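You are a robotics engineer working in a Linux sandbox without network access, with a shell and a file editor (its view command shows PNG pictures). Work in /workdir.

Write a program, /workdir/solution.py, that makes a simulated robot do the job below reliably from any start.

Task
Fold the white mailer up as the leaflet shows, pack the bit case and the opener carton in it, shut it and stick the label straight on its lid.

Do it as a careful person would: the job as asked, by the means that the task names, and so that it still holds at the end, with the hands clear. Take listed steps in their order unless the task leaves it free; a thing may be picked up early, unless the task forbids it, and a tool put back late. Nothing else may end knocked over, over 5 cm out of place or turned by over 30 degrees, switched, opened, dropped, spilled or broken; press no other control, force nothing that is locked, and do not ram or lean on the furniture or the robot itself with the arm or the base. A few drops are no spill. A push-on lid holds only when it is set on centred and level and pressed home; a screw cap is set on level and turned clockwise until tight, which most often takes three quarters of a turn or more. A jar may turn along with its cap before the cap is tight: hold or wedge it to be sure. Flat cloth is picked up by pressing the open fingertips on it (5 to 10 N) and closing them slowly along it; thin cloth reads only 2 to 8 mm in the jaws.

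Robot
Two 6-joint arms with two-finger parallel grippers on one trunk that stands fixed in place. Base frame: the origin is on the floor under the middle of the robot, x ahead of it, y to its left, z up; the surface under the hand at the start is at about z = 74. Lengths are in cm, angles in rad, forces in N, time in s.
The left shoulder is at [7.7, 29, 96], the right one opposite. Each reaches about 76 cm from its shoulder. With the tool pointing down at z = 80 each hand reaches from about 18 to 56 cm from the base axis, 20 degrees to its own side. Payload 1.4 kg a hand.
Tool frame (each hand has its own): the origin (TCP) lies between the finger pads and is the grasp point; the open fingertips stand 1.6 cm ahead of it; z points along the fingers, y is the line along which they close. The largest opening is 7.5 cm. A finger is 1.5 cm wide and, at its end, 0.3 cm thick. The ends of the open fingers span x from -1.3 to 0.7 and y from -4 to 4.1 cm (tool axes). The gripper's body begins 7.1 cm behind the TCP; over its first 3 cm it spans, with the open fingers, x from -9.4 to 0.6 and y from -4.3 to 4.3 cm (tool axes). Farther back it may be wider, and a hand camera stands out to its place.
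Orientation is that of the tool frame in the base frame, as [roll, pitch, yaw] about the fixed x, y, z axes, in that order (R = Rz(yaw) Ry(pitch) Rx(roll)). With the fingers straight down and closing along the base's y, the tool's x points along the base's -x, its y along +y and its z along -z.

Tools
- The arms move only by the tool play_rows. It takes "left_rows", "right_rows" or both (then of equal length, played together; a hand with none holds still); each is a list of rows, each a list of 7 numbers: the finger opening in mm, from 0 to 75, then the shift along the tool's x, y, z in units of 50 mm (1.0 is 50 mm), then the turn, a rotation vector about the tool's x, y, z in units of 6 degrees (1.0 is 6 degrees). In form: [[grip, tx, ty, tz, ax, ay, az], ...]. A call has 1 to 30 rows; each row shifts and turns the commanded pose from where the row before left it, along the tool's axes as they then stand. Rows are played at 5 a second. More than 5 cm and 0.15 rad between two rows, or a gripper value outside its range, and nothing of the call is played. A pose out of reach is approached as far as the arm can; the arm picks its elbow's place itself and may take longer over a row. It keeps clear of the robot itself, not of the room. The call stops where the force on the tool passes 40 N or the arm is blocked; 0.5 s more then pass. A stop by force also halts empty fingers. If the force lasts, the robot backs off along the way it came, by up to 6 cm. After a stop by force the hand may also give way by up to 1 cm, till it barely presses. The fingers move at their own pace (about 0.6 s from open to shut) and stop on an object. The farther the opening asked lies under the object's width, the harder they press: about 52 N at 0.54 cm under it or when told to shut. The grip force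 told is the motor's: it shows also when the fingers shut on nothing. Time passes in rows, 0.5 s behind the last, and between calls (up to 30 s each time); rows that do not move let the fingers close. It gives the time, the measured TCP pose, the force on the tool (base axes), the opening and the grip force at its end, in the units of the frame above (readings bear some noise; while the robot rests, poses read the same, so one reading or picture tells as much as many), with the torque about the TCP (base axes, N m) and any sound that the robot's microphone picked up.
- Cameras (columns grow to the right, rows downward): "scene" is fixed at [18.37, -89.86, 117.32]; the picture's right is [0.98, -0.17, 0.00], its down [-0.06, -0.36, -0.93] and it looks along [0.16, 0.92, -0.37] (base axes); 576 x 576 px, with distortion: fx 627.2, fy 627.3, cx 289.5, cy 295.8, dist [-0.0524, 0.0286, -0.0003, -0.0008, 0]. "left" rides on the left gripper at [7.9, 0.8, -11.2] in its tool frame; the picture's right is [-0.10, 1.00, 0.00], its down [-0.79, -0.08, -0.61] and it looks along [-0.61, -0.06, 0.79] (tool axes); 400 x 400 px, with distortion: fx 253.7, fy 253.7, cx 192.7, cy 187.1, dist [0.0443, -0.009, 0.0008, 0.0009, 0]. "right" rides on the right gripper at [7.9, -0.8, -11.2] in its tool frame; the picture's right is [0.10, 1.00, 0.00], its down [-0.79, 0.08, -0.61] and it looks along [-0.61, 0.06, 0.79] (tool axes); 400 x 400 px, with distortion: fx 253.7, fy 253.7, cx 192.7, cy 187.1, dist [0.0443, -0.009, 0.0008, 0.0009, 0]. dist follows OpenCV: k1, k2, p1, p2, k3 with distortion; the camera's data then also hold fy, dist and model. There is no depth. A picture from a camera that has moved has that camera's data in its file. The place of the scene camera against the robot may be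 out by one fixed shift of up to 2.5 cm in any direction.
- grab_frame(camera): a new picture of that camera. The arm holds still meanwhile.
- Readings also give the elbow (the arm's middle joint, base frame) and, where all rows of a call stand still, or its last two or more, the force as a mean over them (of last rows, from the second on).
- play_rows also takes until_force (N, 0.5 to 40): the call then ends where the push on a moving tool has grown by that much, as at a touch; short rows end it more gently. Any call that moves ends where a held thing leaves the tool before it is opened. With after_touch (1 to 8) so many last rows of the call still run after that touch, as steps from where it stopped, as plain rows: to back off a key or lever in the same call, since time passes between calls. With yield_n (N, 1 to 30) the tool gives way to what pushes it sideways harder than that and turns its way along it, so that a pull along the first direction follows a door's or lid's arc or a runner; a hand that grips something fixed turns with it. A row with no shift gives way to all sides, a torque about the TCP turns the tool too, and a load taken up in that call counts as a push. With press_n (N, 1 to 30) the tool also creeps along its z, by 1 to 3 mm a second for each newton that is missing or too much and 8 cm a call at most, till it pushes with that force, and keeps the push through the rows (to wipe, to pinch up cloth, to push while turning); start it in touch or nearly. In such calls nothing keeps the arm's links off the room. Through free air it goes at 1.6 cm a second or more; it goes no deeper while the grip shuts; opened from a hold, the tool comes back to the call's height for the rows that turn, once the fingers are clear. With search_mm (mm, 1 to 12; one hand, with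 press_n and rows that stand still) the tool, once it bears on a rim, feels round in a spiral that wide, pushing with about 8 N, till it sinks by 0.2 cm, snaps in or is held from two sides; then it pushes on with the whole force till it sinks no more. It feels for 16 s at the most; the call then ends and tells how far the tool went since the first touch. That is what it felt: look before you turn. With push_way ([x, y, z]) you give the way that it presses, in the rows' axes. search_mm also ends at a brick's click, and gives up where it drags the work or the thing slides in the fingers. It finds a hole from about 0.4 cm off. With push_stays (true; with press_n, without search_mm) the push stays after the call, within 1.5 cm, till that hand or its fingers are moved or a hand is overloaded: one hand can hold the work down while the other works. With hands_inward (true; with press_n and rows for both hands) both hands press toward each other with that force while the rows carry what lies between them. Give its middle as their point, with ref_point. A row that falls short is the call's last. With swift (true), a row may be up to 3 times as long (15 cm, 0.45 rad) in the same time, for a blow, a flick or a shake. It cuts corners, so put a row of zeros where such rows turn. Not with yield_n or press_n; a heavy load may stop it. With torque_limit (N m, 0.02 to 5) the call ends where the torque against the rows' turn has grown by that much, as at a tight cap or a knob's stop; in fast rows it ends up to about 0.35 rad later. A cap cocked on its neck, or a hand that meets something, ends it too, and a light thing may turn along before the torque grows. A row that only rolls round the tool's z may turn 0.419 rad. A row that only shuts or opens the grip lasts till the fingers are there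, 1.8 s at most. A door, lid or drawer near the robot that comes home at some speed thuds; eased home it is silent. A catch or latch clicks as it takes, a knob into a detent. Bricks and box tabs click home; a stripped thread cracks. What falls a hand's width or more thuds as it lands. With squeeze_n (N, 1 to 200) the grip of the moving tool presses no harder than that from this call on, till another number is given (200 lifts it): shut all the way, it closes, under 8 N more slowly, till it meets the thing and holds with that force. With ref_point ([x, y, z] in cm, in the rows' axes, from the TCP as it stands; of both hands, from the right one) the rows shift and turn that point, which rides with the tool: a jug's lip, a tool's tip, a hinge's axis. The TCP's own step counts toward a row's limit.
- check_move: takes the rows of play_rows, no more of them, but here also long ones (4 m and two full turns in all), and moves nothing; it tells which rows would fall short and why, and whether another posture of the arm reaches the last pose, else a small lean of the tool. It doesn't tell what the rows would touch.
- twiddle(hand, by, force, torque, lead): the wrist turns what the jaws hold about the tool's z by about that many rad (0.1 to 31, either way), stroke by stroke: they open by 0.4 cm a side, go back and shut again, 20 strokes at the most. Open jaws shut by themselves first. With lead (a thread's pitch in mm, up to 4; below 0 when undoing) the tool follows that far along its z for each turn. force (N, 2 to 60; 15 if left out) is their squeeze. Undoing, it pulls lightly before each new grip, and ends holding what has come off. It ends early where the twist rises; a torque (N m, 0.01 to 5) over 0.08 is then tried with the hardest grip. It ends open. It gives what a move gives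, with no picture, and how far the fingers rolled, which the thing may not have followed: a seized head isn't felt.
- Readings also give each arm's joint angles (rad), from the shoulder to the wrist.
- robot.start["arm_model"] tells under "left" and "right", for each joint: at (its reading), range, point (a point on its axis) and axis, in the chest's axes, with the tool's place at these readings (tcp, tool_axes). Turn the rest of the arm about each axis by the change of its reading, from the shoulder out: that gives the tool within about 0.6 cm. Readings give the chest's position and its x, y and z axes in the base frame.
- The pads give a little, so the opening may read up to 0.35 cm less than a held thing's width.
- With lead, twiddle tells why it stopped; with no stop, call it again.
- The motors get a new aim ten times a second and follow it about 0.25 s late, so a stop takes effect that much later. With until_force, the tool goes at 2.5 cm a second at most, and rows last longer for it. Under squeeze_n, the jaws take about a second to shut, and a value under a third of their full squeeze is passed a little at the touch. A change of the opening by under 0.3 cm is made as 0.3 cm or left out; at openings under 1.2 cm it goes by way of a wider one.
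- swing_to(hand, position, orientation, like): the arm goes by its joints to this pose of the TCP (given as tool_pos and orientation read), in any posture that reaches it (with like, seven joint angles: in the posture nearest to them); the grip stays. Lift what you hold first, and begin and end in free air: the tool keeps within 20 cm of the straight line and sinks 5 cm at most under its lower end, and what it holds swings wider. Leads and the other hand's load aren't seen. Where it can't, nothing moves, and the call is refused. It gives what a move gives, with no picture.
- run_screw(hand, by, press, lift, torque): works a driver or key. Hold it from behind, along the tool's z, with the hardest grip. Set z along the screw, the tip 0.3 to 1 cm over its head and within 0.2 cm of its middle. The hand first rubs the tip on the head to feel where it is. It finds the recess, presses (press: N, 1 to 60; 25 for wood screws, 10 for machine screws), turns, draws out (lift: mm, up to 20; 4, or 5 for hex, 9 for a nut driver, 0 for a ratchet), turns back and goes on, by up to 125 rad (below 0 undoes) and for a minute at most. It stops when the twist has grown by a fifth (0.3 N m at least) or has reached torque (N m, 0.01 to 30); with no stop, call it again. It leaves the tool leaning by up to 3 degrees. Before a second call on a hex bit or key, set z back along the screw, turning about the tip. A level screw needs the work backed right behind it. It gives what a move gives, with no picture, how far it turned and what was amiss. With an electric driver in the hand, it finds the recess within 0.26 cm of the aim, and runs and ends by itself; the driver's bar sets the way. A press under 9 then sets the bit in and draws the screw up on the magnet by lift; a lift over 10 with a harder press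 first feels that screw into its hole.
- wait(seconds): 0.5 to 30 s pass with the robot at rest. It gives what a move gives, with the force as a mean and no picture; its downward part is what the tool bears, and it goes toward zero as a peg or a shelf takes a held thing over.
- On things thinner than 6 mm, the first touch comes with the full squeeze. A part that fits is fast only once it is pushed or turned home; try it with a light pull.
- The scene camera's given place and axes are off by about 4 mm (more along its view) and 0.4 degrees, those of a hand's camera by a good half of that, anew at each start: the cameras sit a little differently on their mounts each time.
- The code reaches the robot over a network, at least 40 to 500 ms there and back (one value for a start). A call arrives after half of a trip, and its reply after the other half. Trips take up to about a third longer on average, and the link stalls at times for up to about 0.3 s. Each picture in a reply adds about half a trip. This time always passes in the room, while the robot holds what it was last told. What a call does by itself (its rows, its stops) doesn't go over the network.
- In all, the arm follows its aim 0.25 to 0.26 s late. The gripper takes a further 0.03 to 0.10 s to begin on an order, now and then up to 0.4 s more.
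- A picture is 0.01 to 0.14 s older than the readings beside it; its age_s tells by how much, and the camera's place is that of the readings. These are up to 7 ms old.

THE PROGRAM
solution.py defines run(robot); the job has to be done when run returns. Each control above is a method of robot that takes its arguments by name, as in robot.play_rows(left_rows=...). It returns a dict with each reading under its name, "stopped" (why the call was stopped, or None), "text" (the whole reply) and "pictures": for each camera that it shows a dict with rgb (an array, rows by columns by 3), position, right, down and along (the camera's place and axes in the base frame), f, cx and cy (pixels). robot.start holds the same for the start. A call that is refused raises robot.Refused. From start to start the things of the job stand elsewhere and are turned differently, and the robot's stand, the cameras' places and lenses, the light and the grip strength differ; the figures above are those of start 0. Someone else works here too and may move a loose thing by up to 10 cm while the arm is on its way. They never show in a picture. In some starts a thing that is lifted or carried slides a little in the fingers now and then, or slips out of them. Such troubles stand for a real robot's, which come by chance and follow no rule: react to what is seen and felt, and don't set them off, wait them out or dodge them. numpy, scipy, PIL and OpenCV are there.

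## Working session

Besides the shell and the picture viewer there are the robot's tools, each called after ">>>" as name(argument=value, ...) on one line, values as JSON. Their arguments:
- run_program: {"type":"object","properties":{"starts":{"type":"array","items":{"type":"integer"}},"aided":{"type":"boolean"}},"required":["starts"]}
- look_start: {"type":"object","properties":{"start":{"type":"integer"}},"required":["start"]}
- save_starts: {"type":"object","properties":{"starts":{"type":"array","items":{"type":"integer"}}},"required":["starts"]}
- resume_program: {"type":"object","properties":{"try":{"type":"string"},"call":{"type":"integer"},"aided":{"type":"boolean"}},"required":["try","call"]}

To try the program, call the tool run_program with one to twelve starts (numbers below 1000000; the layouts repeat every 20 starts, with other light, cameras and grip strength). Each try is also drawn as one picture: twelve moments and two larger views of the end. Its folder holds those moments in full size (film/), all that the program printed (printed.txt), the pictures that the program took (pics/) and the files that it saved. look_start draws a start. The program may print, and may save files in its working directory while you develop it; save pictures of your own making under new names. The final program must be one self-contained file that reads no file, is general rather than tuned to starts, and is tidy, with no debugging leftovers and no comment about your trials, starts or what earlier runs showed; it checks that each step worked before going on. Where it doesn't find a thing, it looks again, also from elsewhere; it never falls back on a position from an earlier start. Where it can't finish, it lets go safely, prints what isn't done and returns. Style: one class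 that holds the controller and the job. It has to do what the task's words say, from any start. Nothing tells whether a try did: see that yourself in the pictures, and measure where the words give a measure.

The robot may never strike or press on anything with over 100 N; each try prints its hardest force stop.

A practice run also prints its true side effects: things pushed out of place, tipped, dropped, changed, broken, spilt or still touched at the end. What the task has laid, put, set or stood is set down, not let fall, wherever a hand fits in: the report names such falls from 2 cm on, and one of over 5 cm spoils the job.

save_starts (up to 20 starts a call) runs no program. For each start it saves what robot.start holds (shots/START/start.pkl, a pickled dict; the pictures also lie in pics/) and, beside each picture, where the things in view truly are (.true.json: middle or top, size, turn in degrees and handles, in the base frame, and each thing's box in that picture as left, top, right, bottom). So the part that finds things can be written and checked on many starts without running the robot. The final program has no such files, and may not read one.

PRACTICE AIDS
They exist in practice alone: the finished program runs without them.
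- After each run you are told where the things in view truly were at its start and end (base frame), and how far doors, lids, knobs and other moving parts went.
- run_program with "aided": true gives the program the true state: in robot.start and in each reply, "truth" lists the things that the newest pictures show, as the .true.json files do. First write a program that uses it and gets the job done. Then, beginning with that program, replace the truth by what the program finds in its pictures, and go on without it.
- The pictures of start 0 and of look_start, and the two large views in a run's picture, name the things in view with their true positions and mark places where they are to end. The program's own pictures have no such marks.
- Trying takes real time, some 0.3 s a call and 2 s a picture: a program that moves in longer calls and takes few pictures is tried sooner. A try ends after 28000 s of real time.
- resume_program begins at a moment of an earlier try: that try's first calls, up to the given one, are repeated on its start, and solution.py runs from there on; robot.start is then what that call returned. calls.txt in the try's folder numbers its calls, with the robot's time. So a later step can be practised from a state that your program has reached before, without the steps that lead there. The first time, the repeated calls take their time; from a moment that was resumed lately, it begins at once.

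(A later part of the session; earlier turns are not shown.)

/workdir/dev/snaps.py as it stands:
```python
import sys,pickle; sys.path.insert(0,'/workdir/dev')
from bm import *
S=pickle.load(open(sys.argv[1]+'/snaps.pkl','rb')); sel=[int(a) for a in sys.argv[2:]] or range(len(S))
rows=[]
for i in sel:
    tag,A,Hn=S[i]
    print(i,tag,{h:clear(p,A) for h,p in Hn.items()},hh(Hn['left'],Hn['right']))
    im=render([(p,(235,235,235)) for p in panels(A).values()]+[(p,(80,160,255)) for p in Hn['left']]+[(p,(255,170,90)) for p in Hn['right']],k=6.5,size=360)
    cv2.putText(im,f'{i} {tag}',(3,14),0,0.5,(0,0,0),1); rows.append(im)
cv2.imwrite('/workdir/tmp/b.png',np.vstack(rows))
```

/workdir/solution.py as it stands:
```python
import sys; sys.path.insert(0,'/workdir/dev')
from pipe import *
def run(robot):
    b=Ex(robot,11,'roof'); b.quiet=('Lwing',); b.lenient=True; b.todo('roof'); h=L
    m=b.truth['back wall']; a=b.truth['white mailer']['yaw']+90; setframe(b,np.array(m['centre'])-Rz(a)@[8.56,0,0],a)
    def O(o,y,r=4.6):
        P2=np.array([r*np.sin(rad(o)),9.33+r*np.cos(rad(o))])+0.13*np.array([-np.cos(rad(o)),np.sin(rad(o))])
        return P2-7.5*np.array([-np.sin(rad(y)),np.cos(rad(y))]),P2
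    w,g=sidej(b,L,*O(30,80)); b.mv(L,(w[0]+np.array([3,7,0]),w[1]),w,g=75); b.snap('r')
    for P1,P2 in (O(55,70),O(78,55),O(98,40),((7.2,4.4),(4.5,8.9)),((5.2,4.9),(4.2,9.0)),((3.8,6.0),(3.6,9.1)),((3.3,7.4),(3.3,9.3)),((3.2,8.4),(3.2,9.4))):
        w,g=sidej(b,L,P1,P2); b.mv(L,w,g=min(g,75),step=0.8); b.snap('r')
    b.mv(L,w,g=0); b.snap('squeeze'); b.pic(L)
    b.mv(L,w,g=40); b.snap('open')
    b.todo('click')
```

```bash
cd /workdir; cat dev/pipe.py; cat dev/ex2.py
```

```text
from ex2 import *
rad=np.radians
L,R=H
def lidp(b,a,r,Y,p,tilt,g=75,side=1,F=0):
    o=Ry(90-a)@ori(-90,p,0)@Rx(tilt)
    return b.fin([5.4+r*np.cos(rad(a)),Y,0.13+r*np.sin(rad(a))],o,side,g),o,[0,0,-F]
K=np.array([(0,11.6,10.3,112,-22),(15,11.5,9,105,-18),(30,11.5,8,92,-14),(45,11.8,7,78,-10),(60,12.8,6.3,58,-4),(73,13.6,6,38,0)])
def KK(a): return [np.interp(a,K[:,0],K[:,i]) for i in range(5)]
def stepB(b):
    o=ori(22,0,-68); F=lambda p,o=o:b.fin(p,o,1,75)
    b.mv(L,([17,15,8],None),(F([15.5,16,5]),o),(F([15.5,15,1.5]),o),g=75,free=True)
    oh=ori(65,40,0)
    b.go(R,(b.tip[R][0]+[-2,0,4],None),([-1,-4,6],oh),([-1,-4,2],oh),g=50); b.mv(R,([-1,-4,0.4],oh),([-1,-4,0.4],oh,[0,0,-24]),step=0.7)
    b.mv(L,(F([15.5,15,0.3]),o),(F([17,10.3,0.3]),o),step=0.7); b.snap('under')
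    P=lambda a,F=0:lidp(b,a,14,6,32,0,0,F=F)
    b.mv(L,*[lidp(b,*KK(a)) for a in np.linspace(6,66,11)],step=2); b.snap('up')
    b.mv(L,P(86),step=2); b.snap('around')
    b.mv(L,P(86),g=0); b.snap('pinch'); b.mv(L,P(88,8))
    b.mv(R,([-1,-4,1.5],oh),([-2,-10,10],oh),([-4,-26,16],ori(30,15,0)),free=True); b.snap('left')
def stepE(b):
    P=lambda a,F=0:lidp(b,a,14,6,32,0,0,F=F)
    b.mv(L,*[P(a,9) for a in np.linspace(92,120,6)],step=1.5); b.snap('120')
    b.mv(L,*[P(a,8) for a in np.linspace(124,142,5)],step=1.5); b.snap('142'); b.pic('scene')
    b.upd(b.robot.wait(seconds=6)); b.angles('held')
    b.mv(L,*[P(a,5) for a in np.linspace(135,82,9)],step=2); b.snap('82')
def stepT(b):
    P=lambda a,F=0:lidp(b,a,14,6,32,0,0,F=F)
    b.mv(L,P(80),g=14); b.snap('loose')
    b.mv(L,lidp(b,72,13.3,6,46,0,14,-1),step=2); b.snap('72')
    b.mv(L,*[lidp(b,*KK(a),g=14,side=-1) for a in np.linspace(62,45,4)],step=2); b.snap('45')
    b.mv(L,*[lidp(b,*KK(a),g=30,side=-1) for a in np.linspace(45,22,4)],g=30,step=2); b.snap('22')
    b.mv(L,(b.tip[L][0]+[-2,9,1],None),step=1.5); b.snap('out')
    b.go(L,([10,26,16],ori(0,10,-20))); b.pic('scene'); b.angles('tipped'); log({k:(v['centre'],v.get('yaw')) for k,v in b.truth.items() if k in('white mailer','lid','front wall','back wall')})
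def setframe(b,c,a):
    old=(b.c.copy(),b.a); b.c=np.array([c[0],c[1],74.]); b.a=a; Q=Rz(old[1]-a)
    b.tip={h:(Rz(-a)@(old[0]-b.c)+Q@t[0],Q@t[1],*[Q@f for f in t[2:]]) for h,t in b.tip.items()}
def wallp(h,th,F=0,X=-5.4,z=0.13,Y=4.5,p=35,r=3.2):
    a=rad(th); sg=SG[h]
    return np.array([X,sg*Y,z])+r*np.array([-np.cos(a),0,np.sin(a)]),Ry(th-90)@ori(-90*sg,p,0),[0,0,-F]
def stepD(b):
    m=b.truth['white mailer']; a=m['yaw']+90; t=m['tilt']
    setframe(b,np.array(m['centre'])+Rz(a)@[5.4*np.cos(rad(t))-5.4,0,0],a)
    W=lambda t,r=3.2,F=0,th=None:wallp(R,t if th is None else th,F,5.4-10.8*np.cos(rad(t)),0.13+10.8*np.sin(rad(t)),r=r)
    b.mv(R,([-6,-16,22],ori(60,30,-10)),W(t,9),g=55,free=True)
    b.mv(R,W(t),step=1.5); b.snap('around'); b.mv(R,W(t),g=0); b.snap('pinched')
    b.mv(R,W(55),step=1.5)
    setframe(b,(37,2),0)
    b.mv(R,W(55),step=1.5); b.snap('moved')
    b.mv(R,*[W(x,th=55+(55-x)*0.3,F=min(3,(55-x)/5)) for x in np.linspace(50,0,8)],step=1.5); b.snap('down')
    b.mv(R,*[wallp(R,x,8) for x in np.linspace(75,104,5)],step=1.5); b.snap('104')
    b.mv(R,wallp(R,97,12),wallp(R,92,15)); b.snap('92'); b.pic('scene')
def mo(h,y,p,r): return ori(SG[h]*y,p,SG[h]*r)
def earp(h,k,th,e,rho=3.4,r=3.4,off=0.6):
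    n=('L' if h==L else 'R')+('bear' if k>0 else 'fear')
    return pt({'front':th,'back':th,n:e},n,[k*(5.4+r),SG[h]*(9+rho),-off])
def stepEars(b,h,back=67):
    sg=SG[h]; m=lambda x,y,z:np.array([x,sg*y,z])
    o=mo(h,15,25,-52); o2=mo(h,25,35,-35); P=lambda e,th,**k:earp(h,1,th,e,**k)
    b.go(h,(m(9,22,10),o),(P(-18,back)+m(0,4,0.5),o),(P(-18,back),o),g=0)
    b.mv(h,*[(P(e,th),o) for e,th in ((0,75),(20,82),(40,84),(60,84),(80,84))],(P(105,84),mo(h,20,30,-43)),(P(132,84),o2),step=1.2); b.snap('bear')
    b.upd(b.robot.wait(seconds=3))
    b.mv(h,(P(105,84),mo(h,20,30,-43)),(P(75,84),o),(P(55,84),o),(P(55,84)+m(0,4,3),o),step=1.5,free=True); b.snap('  rel')
    o=mo(h,-75,40,-5); P=lambda e,**k:earp(h,-1,90,e,**k)
    b.go(h,(m(-3,20,11),mo(h,-30,30,-25)),(P(-18)+m(0,4,3),o),(P(-18),o))
    b.mv(h,*[(P(e),o) for e in np.linspace(0,132,8)],step=1.2); b.snap('fear')
    b.upd(b.robot.wait(seconds=3))
    b.mv(h,*[(P(e),o) for e in (105,80,55)],(P(55)+m(0,4,4),o),step=1.5,free=True); b.snap('  rel'); b.pic('scene')
OTH={L:R,R:L}
def flapp(b,h,y,z,pitch=0,roll=-25,g=0,X=-1.5):
    o=mo(h,0,pitch,roll); return b.fin([X,SG[h]*y,z],o,-SG[h],g)+[0,SG[h]*0.3,0],o
def stepScoop(b,h,lean=68):
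    k=OTH[h]; F=lambda *a,**kw:flapp(b,h,*a,**kw)
    b.mv(k,wallp(k,80,6),wallp(k,62,0),wallp(k,62,0,z=3.6)); b.snap('lifted')
    b.go(h,F(24,9,0,-30),F(25,3,0,-50),F(24,1.0,0,-50),g=0)
    b.mv(h,F(20.3,0.9,0,-50),step=1); b.snap('under')
    b.mv(k,wallp(k,64,0),wallp(k,lean,15),step=1); b.snap('down')
    b.mv(h,F(19.8,1.8,0,-48),F(19,3,0,-42),F(17.8,4.8,5,-36),F(15.8,6.8,12,-30),step=1.2); b.snap('a')
    b.mv(h,F(13,8.7,18),step=1.2); b.snap('b')
def stepHalf(b,h):
    F=lambda *a:flapp(b,h,*a,g=65)
    b.mv(h,F(12,9,18,-20),g=65,step=1.2)
    b.mv(h,F(10,9.7,22,-15),F(7.5,9.7,25,-20),step=1.2); b.snap('c')
    b.mv(h,F(5.3,8.6,25,-22),F(4.0,7.0,25,-22),step=1.2); b.snap('d')
    for P1,P2 in (((4.0,5.8),(9.8,4.3)),((4.6,4.4),(9.7,3.7))):
        w,g=b.jaws(h,P1,P2,pitch=25,X=-1.5); b.mv(h,w,g=g,step=0.5); b.snap('r')
def lidq(b,h,a,r,Y,p,g=45,side=1,F=0):
    sg=SG[h]; o=Ry(90-a)@ori(-90*sg,p,0)
    return b.fin([5.4+r*np.cos(rad(a)),sg*Y,0.13+r*np.sin(rad(a))],o,side*sg,g),o,[0,0,-F]
def lean(h,t,f,F=0,r=3.2,dz=0):
    return wallp(h,t+f,F,5.4-10.8*np.cos(rad(t)),0.13+dz+10.8*np.sin(rad(t)),r=r)
def roofpt(t,f,r=4.3,off=0.13):
    a=rad(t+f); return np.array([5.4-10.8*np.cos(rad(t))-r*np.cos(a)-off*np.sin(a),0,0.13+10.8*np.sin(rad(t))+r*np.sin(a)-off*np.cos(a)])
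def sidej(b,h,P1,P2,z=3,pitch=-22):
    """(depth,Y) of the inner faces of the inner and the outer fingertip, box on its back"""
    sg=SG[h]; d=np.subtract(P2,P1); c=np.add(P1,P2)/2; y=np.degrees(np.arctan2(-d[0],d[1]))
    return ([5.3+c[0],sg*c[1],z],ori(sg*y,pitch*np.clip(1-y/90,0,1),0)),10*np.hypot(*d)
from exp import *
from bm import *
import os
class Count:
    def __init__(s,r): s._r=r; s.n=0; s.start=r.start; s.Refused=r.Refused
    def __getattr__(s,k):
        f=getattr(s._r,k)
        def g(**kw): s.n+=1; return f(**kw)
        return g
class Ex(Exp):
    def __init__(s,robot,start,frm=None):
        super().__init__(Count(robot),start); s.A={}; s.frm=frm; s.shots=[]
        if frm:
            d=pickle.load(open(f'/workdir/tmp/st_{frm}.pkl','rb')); s.robot.n=d.pop('calls'); s.__dict__.update(d)
    def todo(s,name):
        if s.frm==name: s.frm=None; return True
        if s.frm: return False
        pickle.dump(dict(cmd=s.cmd,grip=s.grip,truth=s.truth,tip=s.tip,c=s.c,a=s.a,calls=s.robot.n),open(f'/workdir/tmp/st_{name}.pkl','wb'))
        log('==',name,os.path.basename(os.getcwd()),'call',s.robot.n); return True
    def ang(s):
        return {k:s.truth[v]['now'] for k,v in NAME.items() if v in s.truth}
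    def angles(s,tag=''):
        m=s.truth['white mailer']
        log('   ',tag,' '.join(f'{k}={v:.0f}' for k,v in s.ang().items() if abs(v)>1.4),'| box',Rz(-s.a)@(m['centre']-s.c),round(m['yaw']+90-s.a),m['tilt'])
    def parts(s,h,tip=None):
        p,R=(tip or s.where(h))[:2]; R=Rz(s.a)@R; p=s.c+Rz(s.a)@p-R@[0,0,1.6]
        return [(a-s.c)@Rz(s.a) for a in hand(h,p,R,s.r[h+'_opening'])]
    def snap(s,tag):
        s.angles(tag); s.shots.append((tag,s.ang(),{h:s.parts(h) for h in H})); pickle.dump(s.shots,open('snaps.pkl','wb'))
    def two(s,W,G={},step=2.5,**kw):
        ok=s.play({h:s.mk(h,w,step) for h,w in W.items()},G,quiet=True,**kw)
        for h in W:
            if not ok: s.tip[h]=s.where(h)
            p,R=s.where(h); log(f"[{s.r['clock']:.1f}]",h,'tip',p,'err',p-s.tip[h][0],'F',Rz(-s.a)@s.r[h+'_contact_force'],s.r[h+'_opening'])
    def low(s,o,g=0): return abs(o[2,0])*0.6+abs(o[2,1])*(0.3+g/20)
    def hold(s,h,x,y,o,d=1.0,g=0,via=()):
        s.mv(h,*via,([x,y,2.0],o),g=g,free=True)
        s.mv(h,[x,y,0.26+s.low(o,g)-d],step=0.6)
    def press(s,h,x,y,o,N=25,via=()):
        s.mv(h,*via,([x,y,2.0],o),g=0,free=True); p=[x,y,0.1+s.low(o,0)]
        s.mv(h,(p,o),(p,o,[0,0,-N]),step=0.7)
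    def lift(s,h,edge,u,o,L_,pre,top,g=60):
        edge=np.array([*edge,0.]);u=np.array([*u,0.]); side=np.sign(o[:,1]@u)
        F=lambda p: s.fin(p,o,side,g)-o@[0.6*np.sign(-o[2,0])*min(1,abs(o[2,0])*10),0,0]
        s.mv(h,(F(edge+0.6*u+[0,0,4]),o),(F(edge+0.6*u+[0,0,1.2]),o),g=g,free=True)
        z0=F(edge)[2]
        s.mv(h,F(edge+0.6*u+[0,0,-0.7]),step=0.5)
        z=s.where(h)[0][2]-z0+0.12; log('z',round(z,2))
        s.mv(h,(F(edge+0.6*u+[0,0,z]),None),(F(edge-pre*u+[0,0,z]),None),step=0.5); s.snap('pushed')
        W=[(F(edge-L_*u+(L_-pre)*(u*np.cos(a))+EZ*np.sin(a)*(L_-pre*0.2)+[0,0,z]),None) for a in np.radians([1.5,3,4.5,6,8,*np.linspace(8,top,7)[1:]])]
        s.mv(h,*W,step=1.2); s.snap('lifted')
        s.d(h,(pre+2.5)*u+[0,0,1.5]); s.angles('released')
    def ear(s,h,n,o,top=105,r=3.3,rho=3.4,via=()):
        sg=SG[h]; A=s.ang(); k=-1 if 'fear' in n else 1
        P=lambda e,rho=rho:pt({**A,n:e},n,[k*(5.4+r),sg*(9+rho),-0.55])
        s.mv(h,*via,(P(-20)+[0,sg*4,6],o),(P(-20),o),g=0,free=True)
        s.mv(h,*[(P(e),o) for e in np.linspace(-10,top,8)],step=1.5); s.snap(n)
        s.mv(h,*[(P(e),o) for e in np.linspace(top,25,4)],(P(25)+[0,sg*3,5],o),step=2,free=True); s.angles('  rel')
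    def jaws(s,h,P1,P2,yaw=0,pitch=0,X=0):
        """(Y,z) of the inner faces of the inner and the outer fingertip"""
        sg=SG[h]; d=np.subtract(P2,P1); c=np.add(P1,P2)/2
        return ([X,sg*c[0],c[1]],Rx(sg*np.degrees(np.arctan2(d[1],d[0])))@ori(sg*yaw,pitch,0)),10*np.hypot(*d)
    def ear2(s,h,k,o,via=()):
        sg=SG[h]; P=lambda x,y,z:([k*x,sg*y,z],o)
        s.mv(h,*via,P(8.3,17,7),P(8.3,12.3,1.8),g=0,free=True)
        s.mv(h,P(4.5,12.5,2.0),P(3.0,11.3,2.5),P(2.8,9.3,3.2),P(3.4,7.6,3.6),step=1.2); s.snap('ear')
        s.mv(h,P(3.4,10,3.6),P(4,14,4),P(4,16,9),step=2,free=True); s.angles('  rel')
    def upd(s,r):
        super().upd(r)
        if r.get('truth'): s.fresh={t['name'].replace('white mailer ','') for t in r['truth']}
    def angles(s,tag=''):
        m=s.truth['white mailer']; f=lambda k:'' if NAME[k] in s.fresh else '?'
        log('   ',tag,' '.join(f'{k}={v:.0f}{f(k)}' for k,v in s.ang().items() if (abs(v)>1.4 and k not in s.quiet) or k in s.show),'| box',Rz(-s.a)@(m['centre']-s.c),round(m['yaw']+90-s.a),m['tilt'])
    quiet=();show=()
    def go(s,h,*ways,g=None,A=None,**kw):
        """free move with a clearance report"""
        g0=s.grip[h] if g is None else g; A={**s.ang(),**(A or {})}; a=s.tip[h]; worst={}
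        for b in ways:
            b=(np.array(b[0],float),a[1] if b[1] is None else b[1])
            for p,R in s.seg(a,b,int(np.linalg.norm(b[0]-a[0])/2)+1):
                Q=Rz(s.a)@R; parts=[(x-s.c)@Rz(s.a) for x in hand(h,s.c+Rz(s.a)@p-Q@[0,0,1.6],Q,g0/10)]
                for n,(w,d) in clear(parts,A,0.5).items():
                    if d<worst.get(n,(9,))[0]: worst[n]=(float(d),w,p.round())
            a=b
        if worst: log('   near',worst)
        return s.mv(h,*ways,g=g,free=True,**kw)
    def ear2(s,h,k,o,via=()):
        sg=SG[h]; P=lambda x,y,z:([k*x,sg*y,z],o)
        s.go(h,*via,P(10,16,7),P(10,11.9,2.0),g=0)
        s.mv(h,P(4.8,12.2,2.0),P(3.0,11.3,2.5),P(2.8,9.3,3.2),P(3.4,7.6,3.6),step=1.2); s.snap('ear')
        s.mv(h,P(3.4,10,3.6),P(4,14,4),P(4,16,9),step=2); s.angles('  rel')
```

```bash
cd /workdir; python3 dev/snaps.py runs/055_start11 1 2 3 5; cat dev/exp.py; cat dev/bm.py
```

```text
1 r {'left': {}, 'right': {'lid': ('mid', np.float64(0.1)), 'tuck': ('body', np.float64(-0.5))}} (np.float64(1.8), 'cam', 'mid')
2 r {'left': {}, 'right': {'lid': ('mid', np.float64(0.1)), 'tuck': ('body', np.float64(-0.5))}} (np.float64(1.5), 'cam', 'mid')
3 r {'left': {'lid': ('cam', np.float64(0.2)), 'tuck': ('cam', np.float64(0.2))}, 'right': {'lid': ('mid', np.float64(0.2)), 'tuck': ('body', np.float64(-0.5))}} (np.float64(1.6), 'cam', 'mid')
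5 r {'left': {'tuck': ('cam', np.float64(0.3))}, 'right': {'lid': ('mid', np.float64(0.6)), 'tuck': ('stalk', np.float64(-0.5))}} (np.float64(3.7), 'cam', 'mid')
from base import *
import builtins,base
_log=open('log.txt','w')
def log(*a): builtins.print(*a,file=_log,flush=True)
base.print=log
def grav(h,q):
    p,R,P,A=afk(h,q,True)
    ms=[(1.4,(P[1]+P[2])/2,1),(1.0,(P[2]+P[3])/2,2),(0.45,(P[3]+P[4])/2,3),(0.4,P[4]+R@[0,0,2],4),(0.6,P[4]+R@[0.5,0,9],5)]
    return np.array([sum(np.cross(c-P[j],[0,0,-9.81*m])@A[j] for m,c,k in ms if k>=j)/100 for j in range(6)])
class Halt(Exception): pass
KJ=np.array([200,300,250,30,15,15.])
FR={0:([29.2,-3.4,74],8.6),3:([36.9,-8.0,74],-7.7),11:([37.8,2.7,74],2.8)}
class Exp(Base):
    lenient=False
    """poses are fingertip poses in the box frame"""
    def __init__(s,robot,start=0):
        super().__init__(robot); M=pickle.load(open('/workdir/tmp/models.pkl','rb')); s.x={h:M[start,h] for h in H}
        s.c=np.array(FR[start][0],float); s.a=FR[start][1]
        s.tip={h:s.where(h) for h in H}
    def true(s,h,p,R):
        x=s.x[h]; q=aik(h,p,R)[0]; p,R=afk(h,q+x[:6]+x[12:18]*grav(h,q)); c=np.array([35,0,74.]); Q=rv(x[21:24])
        return Q@(p-c)+c+x[18:21],Q@R
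    def read(s,h,p,R):
        a,A=p.copy(),R.copy()
        for i in range(4):
            b,B=s.true(h,a,A); a=a+p-b; A=R@B.T@A
        return a,A
    def where(s,h):
        p,R=s.true(h,*pose(s.r,h)); Q=Rz(-s.a)
        return Q@(p+R@[0,0,1.6]-s.c),Q@R
    def tocmd(s,h,p,R,F=None):
        R=Rz(s.a)@R; p,R=s.read(h,s.c+Rz(s.a)@p-R@[0,0,1.6],R)
        if F is None or not np.any(F): return p,R
        q=aik(h,p,R)[0]; _,_,P,A=afk(h,q,True)
        return afk(h,q+np.cross(A,p+R@[0,0,1.6]-P)@(Rz(s.a)@F)/100/KJ)
    def mk(s,h,ways,step):
        out=[];a=s.tip[h]; f0=a[2] if len(a)>2 else np.zeros(3)
        for b in ways:
            f=np.array(b[2] if len(b)>2 else [0,0,0],float)
            b=(np.array(b[0],float),a[1] if b[1] is None else b[1])
            n=int(max(1,np.ceil(np.linalg.norm(b[0]-a[0])/step-1e-6),np.ceil((np.linalg.norm(logR(a[1].T@b[1]))+0.012*np.linalg.norm(f-f0))/0.11-1e-6),np.ceil(np.linalg.norm(f-f0)/5)))
            out+=[(*w,f0+(f-f0)*(i+1)/n) for i,w in enumerate(s.seg(a,b,n))]; a=(*b,f); f0=f
        s.tip[h]=a; out=[s.tocmd(h,*w) for w in out]
        m=min(aik(h,*w)[1] for w in out)
        if m<0.02: log('!!! reach',h,m,np.degrees(aik(h,*min(out,key=lambda w:aik(h,*w)[1]))[0]))
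        return out
    def mv(s,h,*ways,g=None,step=2.5,free=False,**kw):
        if not isinstance(ways[0],tuple): ways=[(ways[0],ways[1] if len(ways)>1 else None)]
        ok=s.play({h:s.mk(h,ways,step)},{h:g},quiet=True,**kw)
        if not ok: s.tip[h]=s.where(h)
        p,R=s.where(h); log(f"[{s.r['clock']:.1f}]",h,'tip',p,'err',p-s.tip[h][0],np.degrees(logR(R@s.tip[h][1].T)).round(),'F',(Rz(-s.a)@s.r[h+'_contact_force']).round(),s.r[h+'_opening'])
        if not ok and not s.lenient: raise Halt()
        if free:
            p,R=pose(s.r,h); s.cmd[h]=(s.cmd[h][0]+0.6*(p-s.cmd[h][0]),rv(0.6*logR(R@s.cmd[h][1].T))@s.cmd[h][1])
        return ok
    def d(s,h,d,**kw): return s.mv(h,s.tip[h][0]+np.array(d,float),**kw)
    def angles(s,tag=''):
        m=s.truth['white mailer']
        log('   ',tag,{n.replace('left ','L').replace('right ','R').replace(' wall',''):t['now'] for n,t in s.truth.items() if 'now' in t and abs(t['now'])>0.4},'box',Rz(-s.a)@(m['centre']-s.c),round(m['yaw']+90-s.a),m['tilt'])

    def fin(s,p,R,side,g):
        """tip-centre position that puts the inner edge of the finger on tool side +-y at p"""
        return np.array(p,float)-R@[0,side*g/20,0]
    def hold(s,h,x,y,o,d=0.8,g=0):
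        s.mv(h,[x,y,6],o,g=g,free=True)
        s.mv(h,[x,y,1.4],free=True)
        z0=max(abs(o[2,0])*0.6+abs(o[2,1])*(0.2+g/20),0)
        s.mv(h,[x,y,0.26+z0-d],step=0.4)
    def reframe(s):
        m=s.truth['white mailer']; s.c=np.array([*m['centre'][:2],74.])
        if abs(m['yaw']+90-s.a)>0.7: s.a=m['yaw']+90
        s.tip={h:s.where(h) for h in H}
from hm import *
def sym(p): return p+[(x,-y) for x,y in p[::-1]]
PAN={'base':(None,None,None,sym([(-5.4,9.33),(5.4,9.33)])),
 'front':('base',(-5.4,0),(0,1),sym([(-11.6,9.0),(-5.4,9.0)])),
 'back':('base',(5.4,0),(0,-1),sym([(5.4,9.0),(11.72,9.0)])),
 'lid':('back',(11.72,0),(0,-1),sym([(11.72,8.15),(22.15,8.15)])),
 'tuck':('lid',(22.15,0),(0,-1),sym([(22.15,7.75),(25.6,7.75),(26.7,7.45),(27.55,6.6),(27.85,5.5)]))}
for n,s in (('L',1),('R',-1)):
    m=lambda p:[(x,s*y) for x,y in p]
    PAN[n+'fear']=('front',(0,s*9.0),(s,0),m([(-11.45,9),(-11.35,11.3),(-9.95,13.75),(-6.1,13.75),(-5.75,13.4),(-5.75,9)]))
    PAN[n+'bear']=('back',(0,s*9.0),(s,0),m([(11.55,9),(11.4,11.4),(9.95,13.75),(6.1,13.75),(5.75,13.4),(5.75,9)]))
    PAN[n+'wing']=('lid',(0,s*8.15),(s,0),m([(12.05,8.15),(12.05,9.0),(12.35,9.9),(13.1,11.0),(14.4,12.2),(16.5,13.5),(19.6,13.5),(21.55,8.15)]))
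    PAN[n+'outer']=('base',(0,s*9.33),(s,0),m([(-5.55,9.33),(-5.55,15.65),(5.55,15.65),(5.55,9.33)]))
    PAN[n+'top']=(n+'outer',(0,s*15.65),(s,0),m([(-5.2,15.65),(-5.2,16.32),(5.2,16.32),(5.2,15.65)]))
    PAN[n+'inner']=(n+'top',(0,s*16.32),(s,0),m([(-5.2,16.32),(-4.85,22.25),(4.85,22.25),(5.2,16.32)]))
NAME={'front':'front wall','back':'back wall','lid':'lid','tuck':'tuck flap'}
for n,w in (('L','left '),('R','right ')):
    NAME.update({n+'fear':w+'front ear',n+'bear':w+'back ear',n+'wing':w+'lid wing',n+'outer':w+'outer wall',n+'top':w+'wall top',n+'inner':w+'inner wall'})
def frames(A):
    F={}
    for n,(par,o,ax,_) in PAN.items():
        if par is None: F[n]=(np.eye(3),np.zeros(3)); continue
        Q=axrot(np.array([*ax,0.]),np.radians(A.get(n,0))); o=np.array([*o,0.13]); R,t=F[par]
        F[n]=(R@Q,R@(o-Q@o)+t)
    return F
def pt(A,n,p):
    R,t=frames(A)[n]; return R@np.array(p,float)+t
def panels(A):
    F=frames(A)
    return {n:np.array([(x,y,z) for x,y in PAN[n][3] for z in (0,0.26)])@F[n][0].T+F[n][1] for n in PAN}
def _dense(poly):
    P=np.array(poly,float);out=[]
    for a,b in zip(P,np.roll(P,-1,0)):
        k=int(np.linalg.norm(b-a)/0.3)+1; out+=[a+(b-a)*i/k for i in range(k)]
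    g=np.mgrid[-12:28:0.4,-23:23:0.4].reshape(2,-1).T
    out+=[q for q in g if cv2.pointPolygonTest(P.astype(np.float32),(float(q[0]),float(q[1])),False)>0]
    return np.c_[out,np.full(len(out),0.13)]
DENSE={n:_dense(PAN[n][3]) for n in PAN}
PN=['tip','mid','fin','tip','mid','fin','body','j6','stalk','cam','j5','brk','j4','fore']
def clear(parts,A,lim=0.6):
    F=frames(A); out={}
    E=[ConvexHull(a).equations for a in parts]
    for n in PAN:
        P=DENSE[n]@F[n][0].T+F[n][1]
        d=[((P@e[:,:3].T+e[:,3]).max(1)).min()-0.13 for e in E]; i=int(np.argmin(d))
        if d[i]<lim: out[n]=(PN[i],round(d[i],1))
    return out
def hh(p1,p2):
    best=(9,)
    for A,B,sw in ((p1,p2,0),(p2,p1,1)):
        for i,a in enumerate(A):
            e=ConvexHull(a).equations
            for j,b in enumerate(B):
                P=np.concatenate([b*(1-t)+np.roll(b,k,0)*t for t in (0,.33,.66) for k in (1,2,4,len(b)//2)])
                d=(P@e[:,:3].T+e[:,3]).max(1).min()
                if d<best[0]: best=(round(d,1),)+((PN[j],PN[i]) if sw else (PN[i],PN[j]))
    return best
def render(objs,views=((-90,0),(180,0),(180,90),(140,30)),k=8,size=440,centre=(2,0,9)):
    """objs: (points,colour); view: azimuth of the eye, elevation"""
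    ims=[]
    for az,el in views:
        e=Rz(az)@Ry(-el)@EX; r=Rz(az)@EY; u=np.cross(e,r)
        im=np.full((size,size,3),255,np.uint8); zb=np.full((size,size),-1e9)
        for P,col in objs:
            Q=np.c_[size/2+(P-centre)@r*k,size/2-(P-centre)@u*k,(P-centre)@e*k]; Hh=ConvexHull(Q)
            for tri,eq in zip(Hh.simplices,Hh.equations):
                if eq[2]<1e-3: continue
                m=np.zeros((size,size),np.uint8); cv2.fillConvexPoly(m,np.round(Q[tri,:2]*8).astype(np.int32),1,shift=3)
                y,x=np.nonzero(m); z=np.clip(-(eq[0]*x+eq[1]*y+eq[3])/eq[2],Q[tri,2].min(),Q[tri,2].max()); w=z>zb[y,x]
                zb[y[w],x[w]]=z[w]; im[y[w],x[w]]=np.array(col)*(0.45+0.55*abs(eq[:3]@[-.35,-.45,.82]))
        ims.append(im)
    return np.hstack(ims)
```

View /workdir/tmp/b.png

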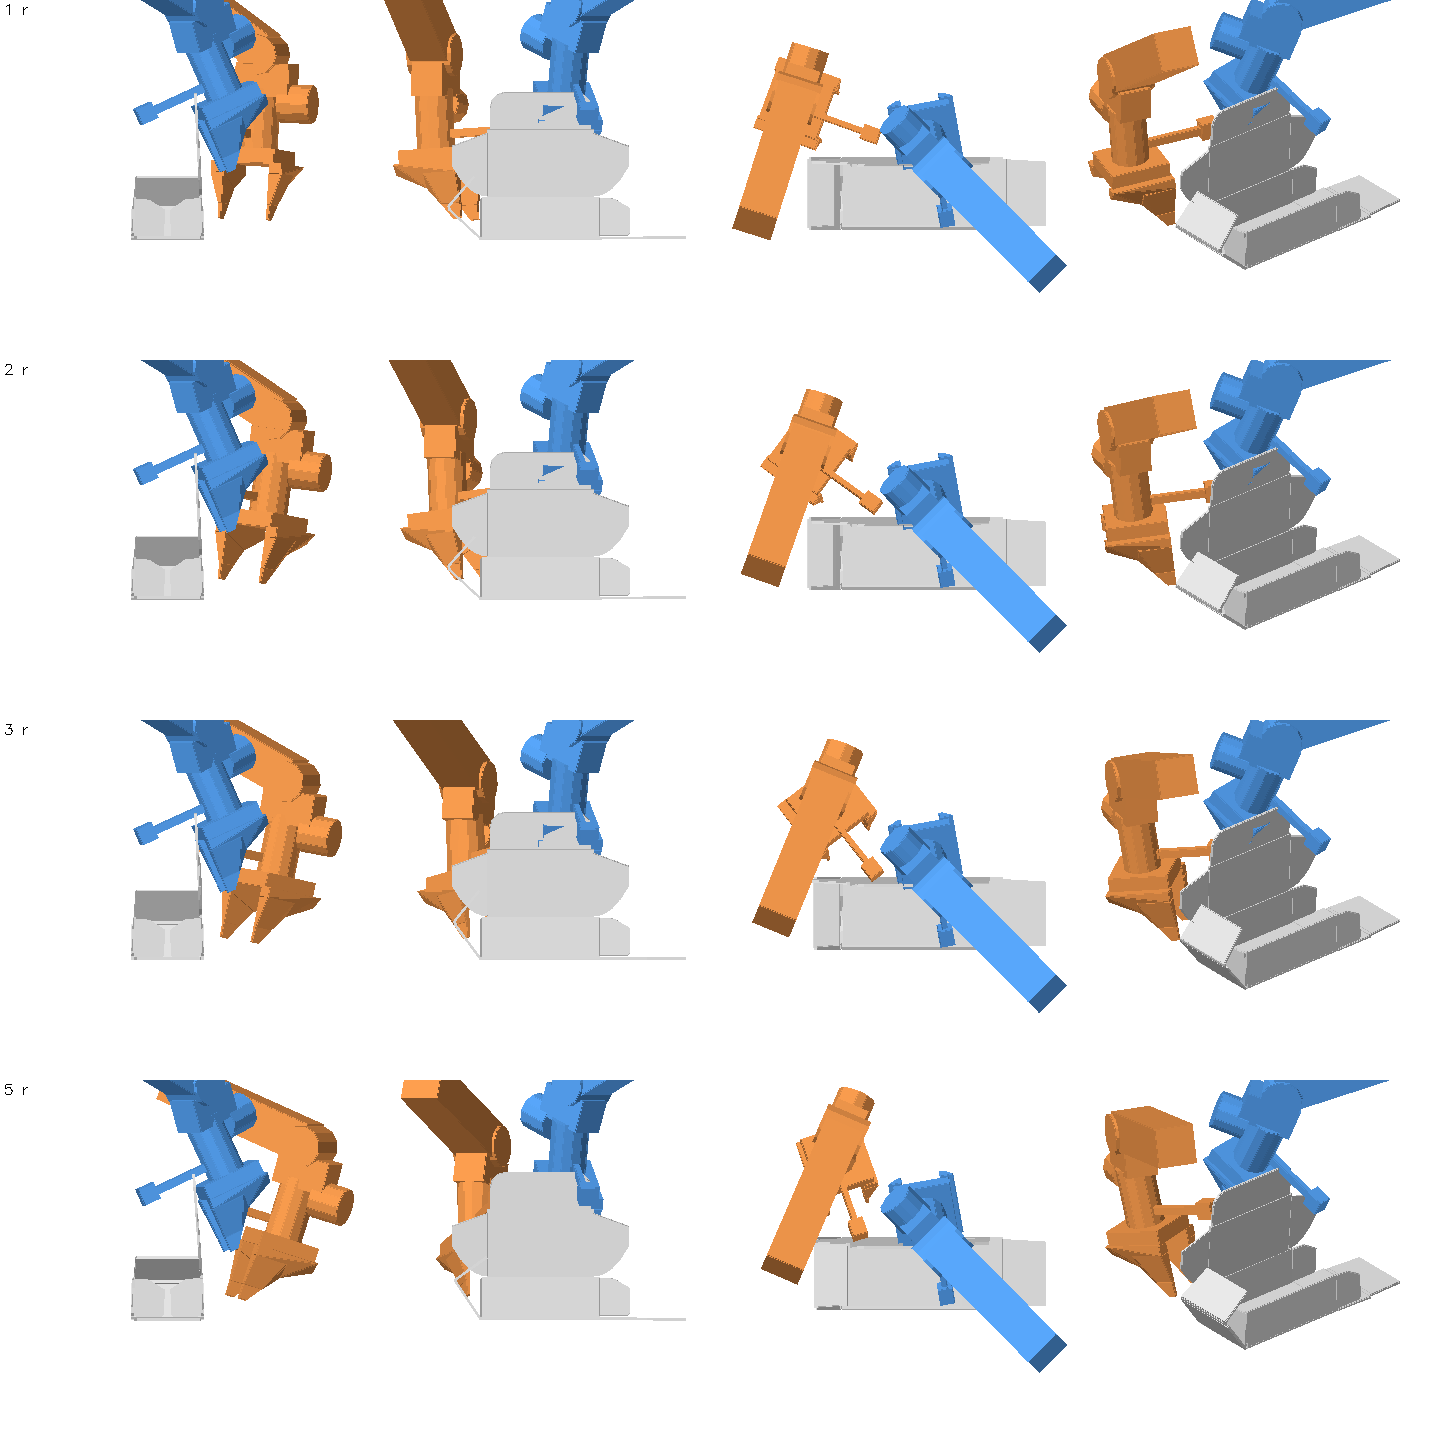

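```bash
cd /workdir; for r in 045 046 047 048; do echo "#### $r"; tail -n +4 runs/${r}_start11/solution.py; grep -v '^\[' runs/${r}_start11/log.txt | cut -c1-170; done
```

```text
#### 045
    b=Ex(robot,11,'scoop'); b.quiet=('Lwing',)
    if b.todo('scoop'): stepScoop(b,L); stepHalf(b,L); b.pic('scene'); b.pic(R); b.pic(L)
    b.todo('roll')
    lifted front=45 back=73 Lfear=68 Lbear=65 | box [-0.2 -0.1  1.9] -1 17
    under front=48 back=73 Lfear=68 Lbear=65 Louter=2 | box [-0.1 -0.7  1.8] -1 15
    down front=67 back=73 Lfear=68 Lbear=65 Louter=4 Ltop=4 Linner=4 | box [ 0.3 -0.6  0.2] -1 0
    a front=67 back=73 Lfear=68 Lbear=65 Louter=25 Ltop=30 Linner=15 | box [ 0.3 -0.5  0.2] -1 0
    b front=67 back=69 Lfear=68 Lbear=69 Louter=49 Ltop=24 Linner=10 | box [ 0.3 -0.5  0.2] -1 0
    c front=67 back=67 Lfear=87 Lbear=87 Louter=84 Ltop=21 Linner=8 | box [ 0.3 -0.5  0.1] -1 0
    d front=67 back=67 Lfear=114 Lbear=114 Louter=98 Ltop=56 Linner=17 | box [ 0.3 -0.5  0.1] -1 0
    r front=67 back=67 Lfear=114 Lbear=114 Louter=98 Ltop=63 Linner=28 | box [ 0.3 -0.5  0.1] -1 0
    r front=67 back=67 Lfear=110 Lbear=110 Louter=96 Ltop=60 Linner=49 | box [ 0.3 -0.5  0.1] -1 0
== roll 045_start11 call 62
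#### 046
    b=Ex(robot,11,'roll'); b.quiet=('Lwing',); b.lenient=True; b.todo('roll'); h=L
    setframe(b,b.truth['white mailer']['centre'],-1)
    def J(P1,P2):
        w,g=b.jaws(h,P1,P2,pitch=25,X=-1.5); b.mv(h,w,g=g,step=0.5); b.snap('r')
    J((5.2,3.8),(10.2,3.4)); J((6.0,3.2),(10.2,3.0))
    b.mv(R,wallp(R,80,12),wallp(R,92,12),step=0.7); b.snap('front up'); b.pic(R)
    J((6.8,2.8),(10,2.7)); J((7.5,2.5),(9.8,2.5)); J((8.1,2.4),(9.6,2.4)); b.pic(R)
    b.d(L,[0,0,0],g=0); b.snap('shut'); log([l for l in b.r['text'].split('\n') if not l.startswith(('left','right','chest'))]); b.pic(R); b.pic(L)
    b.d(L,[0,0,0],g=35); b.snap('open'); b.d(L,[0,0,8]);  b.snap('up'); b.pic(L); b.pic(R); b.pic('scene')
    r front=67 back=67 Lfear=110 Lbear=110 Louter=97 Ltop=50 Linner=62 | box [0.  0.  0.1] 0 0
    r front=66 back=66 Lfear=88 Lbear=88 Louter=88 Ltop=54 Linner=83 | box [0.  0.  0.1] 0 0
    front up front=89 back=66 Lfear=89 Lbear=88 Louter=88 Ltop=49 Linner=87 | box [0.89 0.32 0.1 ] 1 0
    r front=89 back=66 Lfear=89 Lbear=89 Louter=89 Ltop=48 Linner=99 | box [0.89 0.32 0.1 ] 1 0
    r front=89 back=66 Lfear=89 Lbear=89 Louter=89 Ltop=45 Linner=109 | box [0.89 0.32 0.1 ] 1 0
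    r front=89 back=66 Lfear=90 Lbear=89 Louter=90 Ltop=44 Linner=115 | box [0.89 0.32 0.1 ] 1 0
    shut front=89 back=66 Lfear=90 Lbear=89 Louter=90 Ltop=45 Linner=116 | box [0.89 0.32 0.1 ] 1 0
    open front=89 back=67 Lfear=89 Lbear=89 Louter=89 Ltop=39 Linner=108 | box [0.89 0.32 0.1 ] 1 0
    up front=89 back=67 Lfear=86 Lbear=70 Louter=52 Ltop=31 Linner=65 | box [0.89 0.32 0.1 ] 1 0
#### 047
    b=Ex(robot,11,'roll'); b.quiet=('Lwing',); b.lenient=True; b.todo('roll'); h=L
    setframe(b,b.truth['white mailer']['centre'],-1)
    def J(P1,P2):
        w,g=b.jaws(h,P1,P2,pitch=25,X=-1.5); b.mv(h,w,g=g,step=0.5); b.snap('r')
    J((5.2,3.8),(10.2,3.4)); J((6.0,3.2),(10.2,3.0)); J((6.4,3.0),(10.1,2.8))
    b.todo('half')
    b.mv(R,wallp(R,62,0),g=40); b.snap('let go')
    Q=lambda a,Y=6.5,**k:lidq(b,R,a,11,Y,62,**k)
    b.go(R,wallp(R,62,r=8,Y=8),([-4,-17,12],ori(90,55,0)),Q(68,16,side=0),g=45)
    b.mv(R,Q(68,side=0),step=1.5); b.snap('round')
    for a in (80,90,97): b.mv(R,Q(a),step=1); b.snap(f'lid {a}')
    b.mv(R,Q(85,side=0),step=1); b.snap('slack')
    b.mv(R,Q(85,16,side=0),step=1.5); b.snap('out'); b.pic(R)
    b.todo('ratchet')
    r front=67 back=67 Lfear=110 Lbear=110 Louter=97 Ltop=50 Linner=62 | box [0.  0.  0.1] 0 0
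    r front=66 back=66 Lfear=88 Lbear=88 Louter=88 Ltop=54 Linner=83 | box [0.  0.  0.1] 0 0
    r front=66 back=66 Lfear=89 Lbear=89 Louter=88 Ltop=52 Linner=90 | box [0.  0.  0.1] 0 0
== half 047_start11 call 65
#### 048
    b=Ex(robot,11,'roll'); b.quiet=('Lwing',); b.lenient=True; b.todo('roll'); h=L
    setframe(b,b.truth['white mailer']['centre'],-1)
    def J(P1,P2):
        w,g=b.jaws(h,P1,P2,pitch=25,X=-1.5); b.mv(h,w,g=g,step=0.5); b.snap('r')
    J((5.2,3.8),(10.2,3.4)); J((6.0,3.2),(10.2,3.0)); J((6.4,3.0),(10.1,2.8))
    b.todo('half')
    b.mv(R,wallp(R,62,0),g=40); b.snap('let go')
    Q=lambda a,Y=6.5,**k:lidq(b,R,a,11,Y,62,**k)
    b.go(R,wallp(R,62,r=8,Y=8),([-4,-17,12],ori(90,55,0)),Q(68,16,side=0),g=45)
    b.mv(R,Q(68,side=0),step=1.5); b.snap('round')
    for a in (80,90,97): b.mv(R,Q(a),step=1); b.snap(f'lid {a}')
    b.mv(R,Q(85,side=0),step=1); b.snap('slack')
    b.mv(R,Q(85,16,side=0),step=1.5); b.snap('out'); b.pic(R)
    b.todo('ratchet')
    r front=67 back=67 Lfear=110 Lbear=110 Louter=97 Ltop=51 Linner=62 | box [0.  0.  0.1] 0 0
    r front=66 back=66 Lfear=88 Lbear=88 Louter=88 Ltop=51 Linner=86 | box [0.  0.  0.1] 0 0
    r front=66 back=66 Lfear=89 Lbear=89 Louter=88 Ltop=51 Linner=92 | box [0.  0.  0.1] 0 0
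== half 048_start11 call 65
    let go front=66 back=66 Lfear=89 Lbear=89 Louter=88 Ltop=50 Linner=92 | box [0.  0.  0.1] 0 0
    round front=66 back=66 Lfear=89 Lbear=89 Louter=88 Ltop=49 Linner=93 | box [-0.   0.1  0.1] 0 0
    lid 80 front=66 back=66 lid=8 Lfear=89 Lbear=89 Louter=88 Ltop=49 Linner=96 | box [-0.8  -0.01  0.5 ] -5 2
    lid 90 front=66 back=66 lid=16 Lfear=89 Lbear=89 Louter=89 Ltop=48 Linner=97 | box [-1.2   0.08  0.6 ] -7 4
    lid 97 front=66 back=66 lid=23 Lfear=89 Lbear=89 Louter=89 Ltop=47 Linner=98 Rwing=-3 | box [-1.6   0.17  0.5 ] -8 4
    slack front=66 back=66 lid=8 Lfear=89 Lbear=89 Louter=89 Ltop=46 Linner=98 Rwing=-2 | box [-1.51  0.37  0.2 ] -6 0
    out front=66 back=66 lid=8 Lfear=89 Lbear=89 Louter=89 Ltop=46 Linner=98 Rwing=-2 | box [-1.51  0.37  0.2 ] -6 0
== ratchet 048_start11 call 74
```

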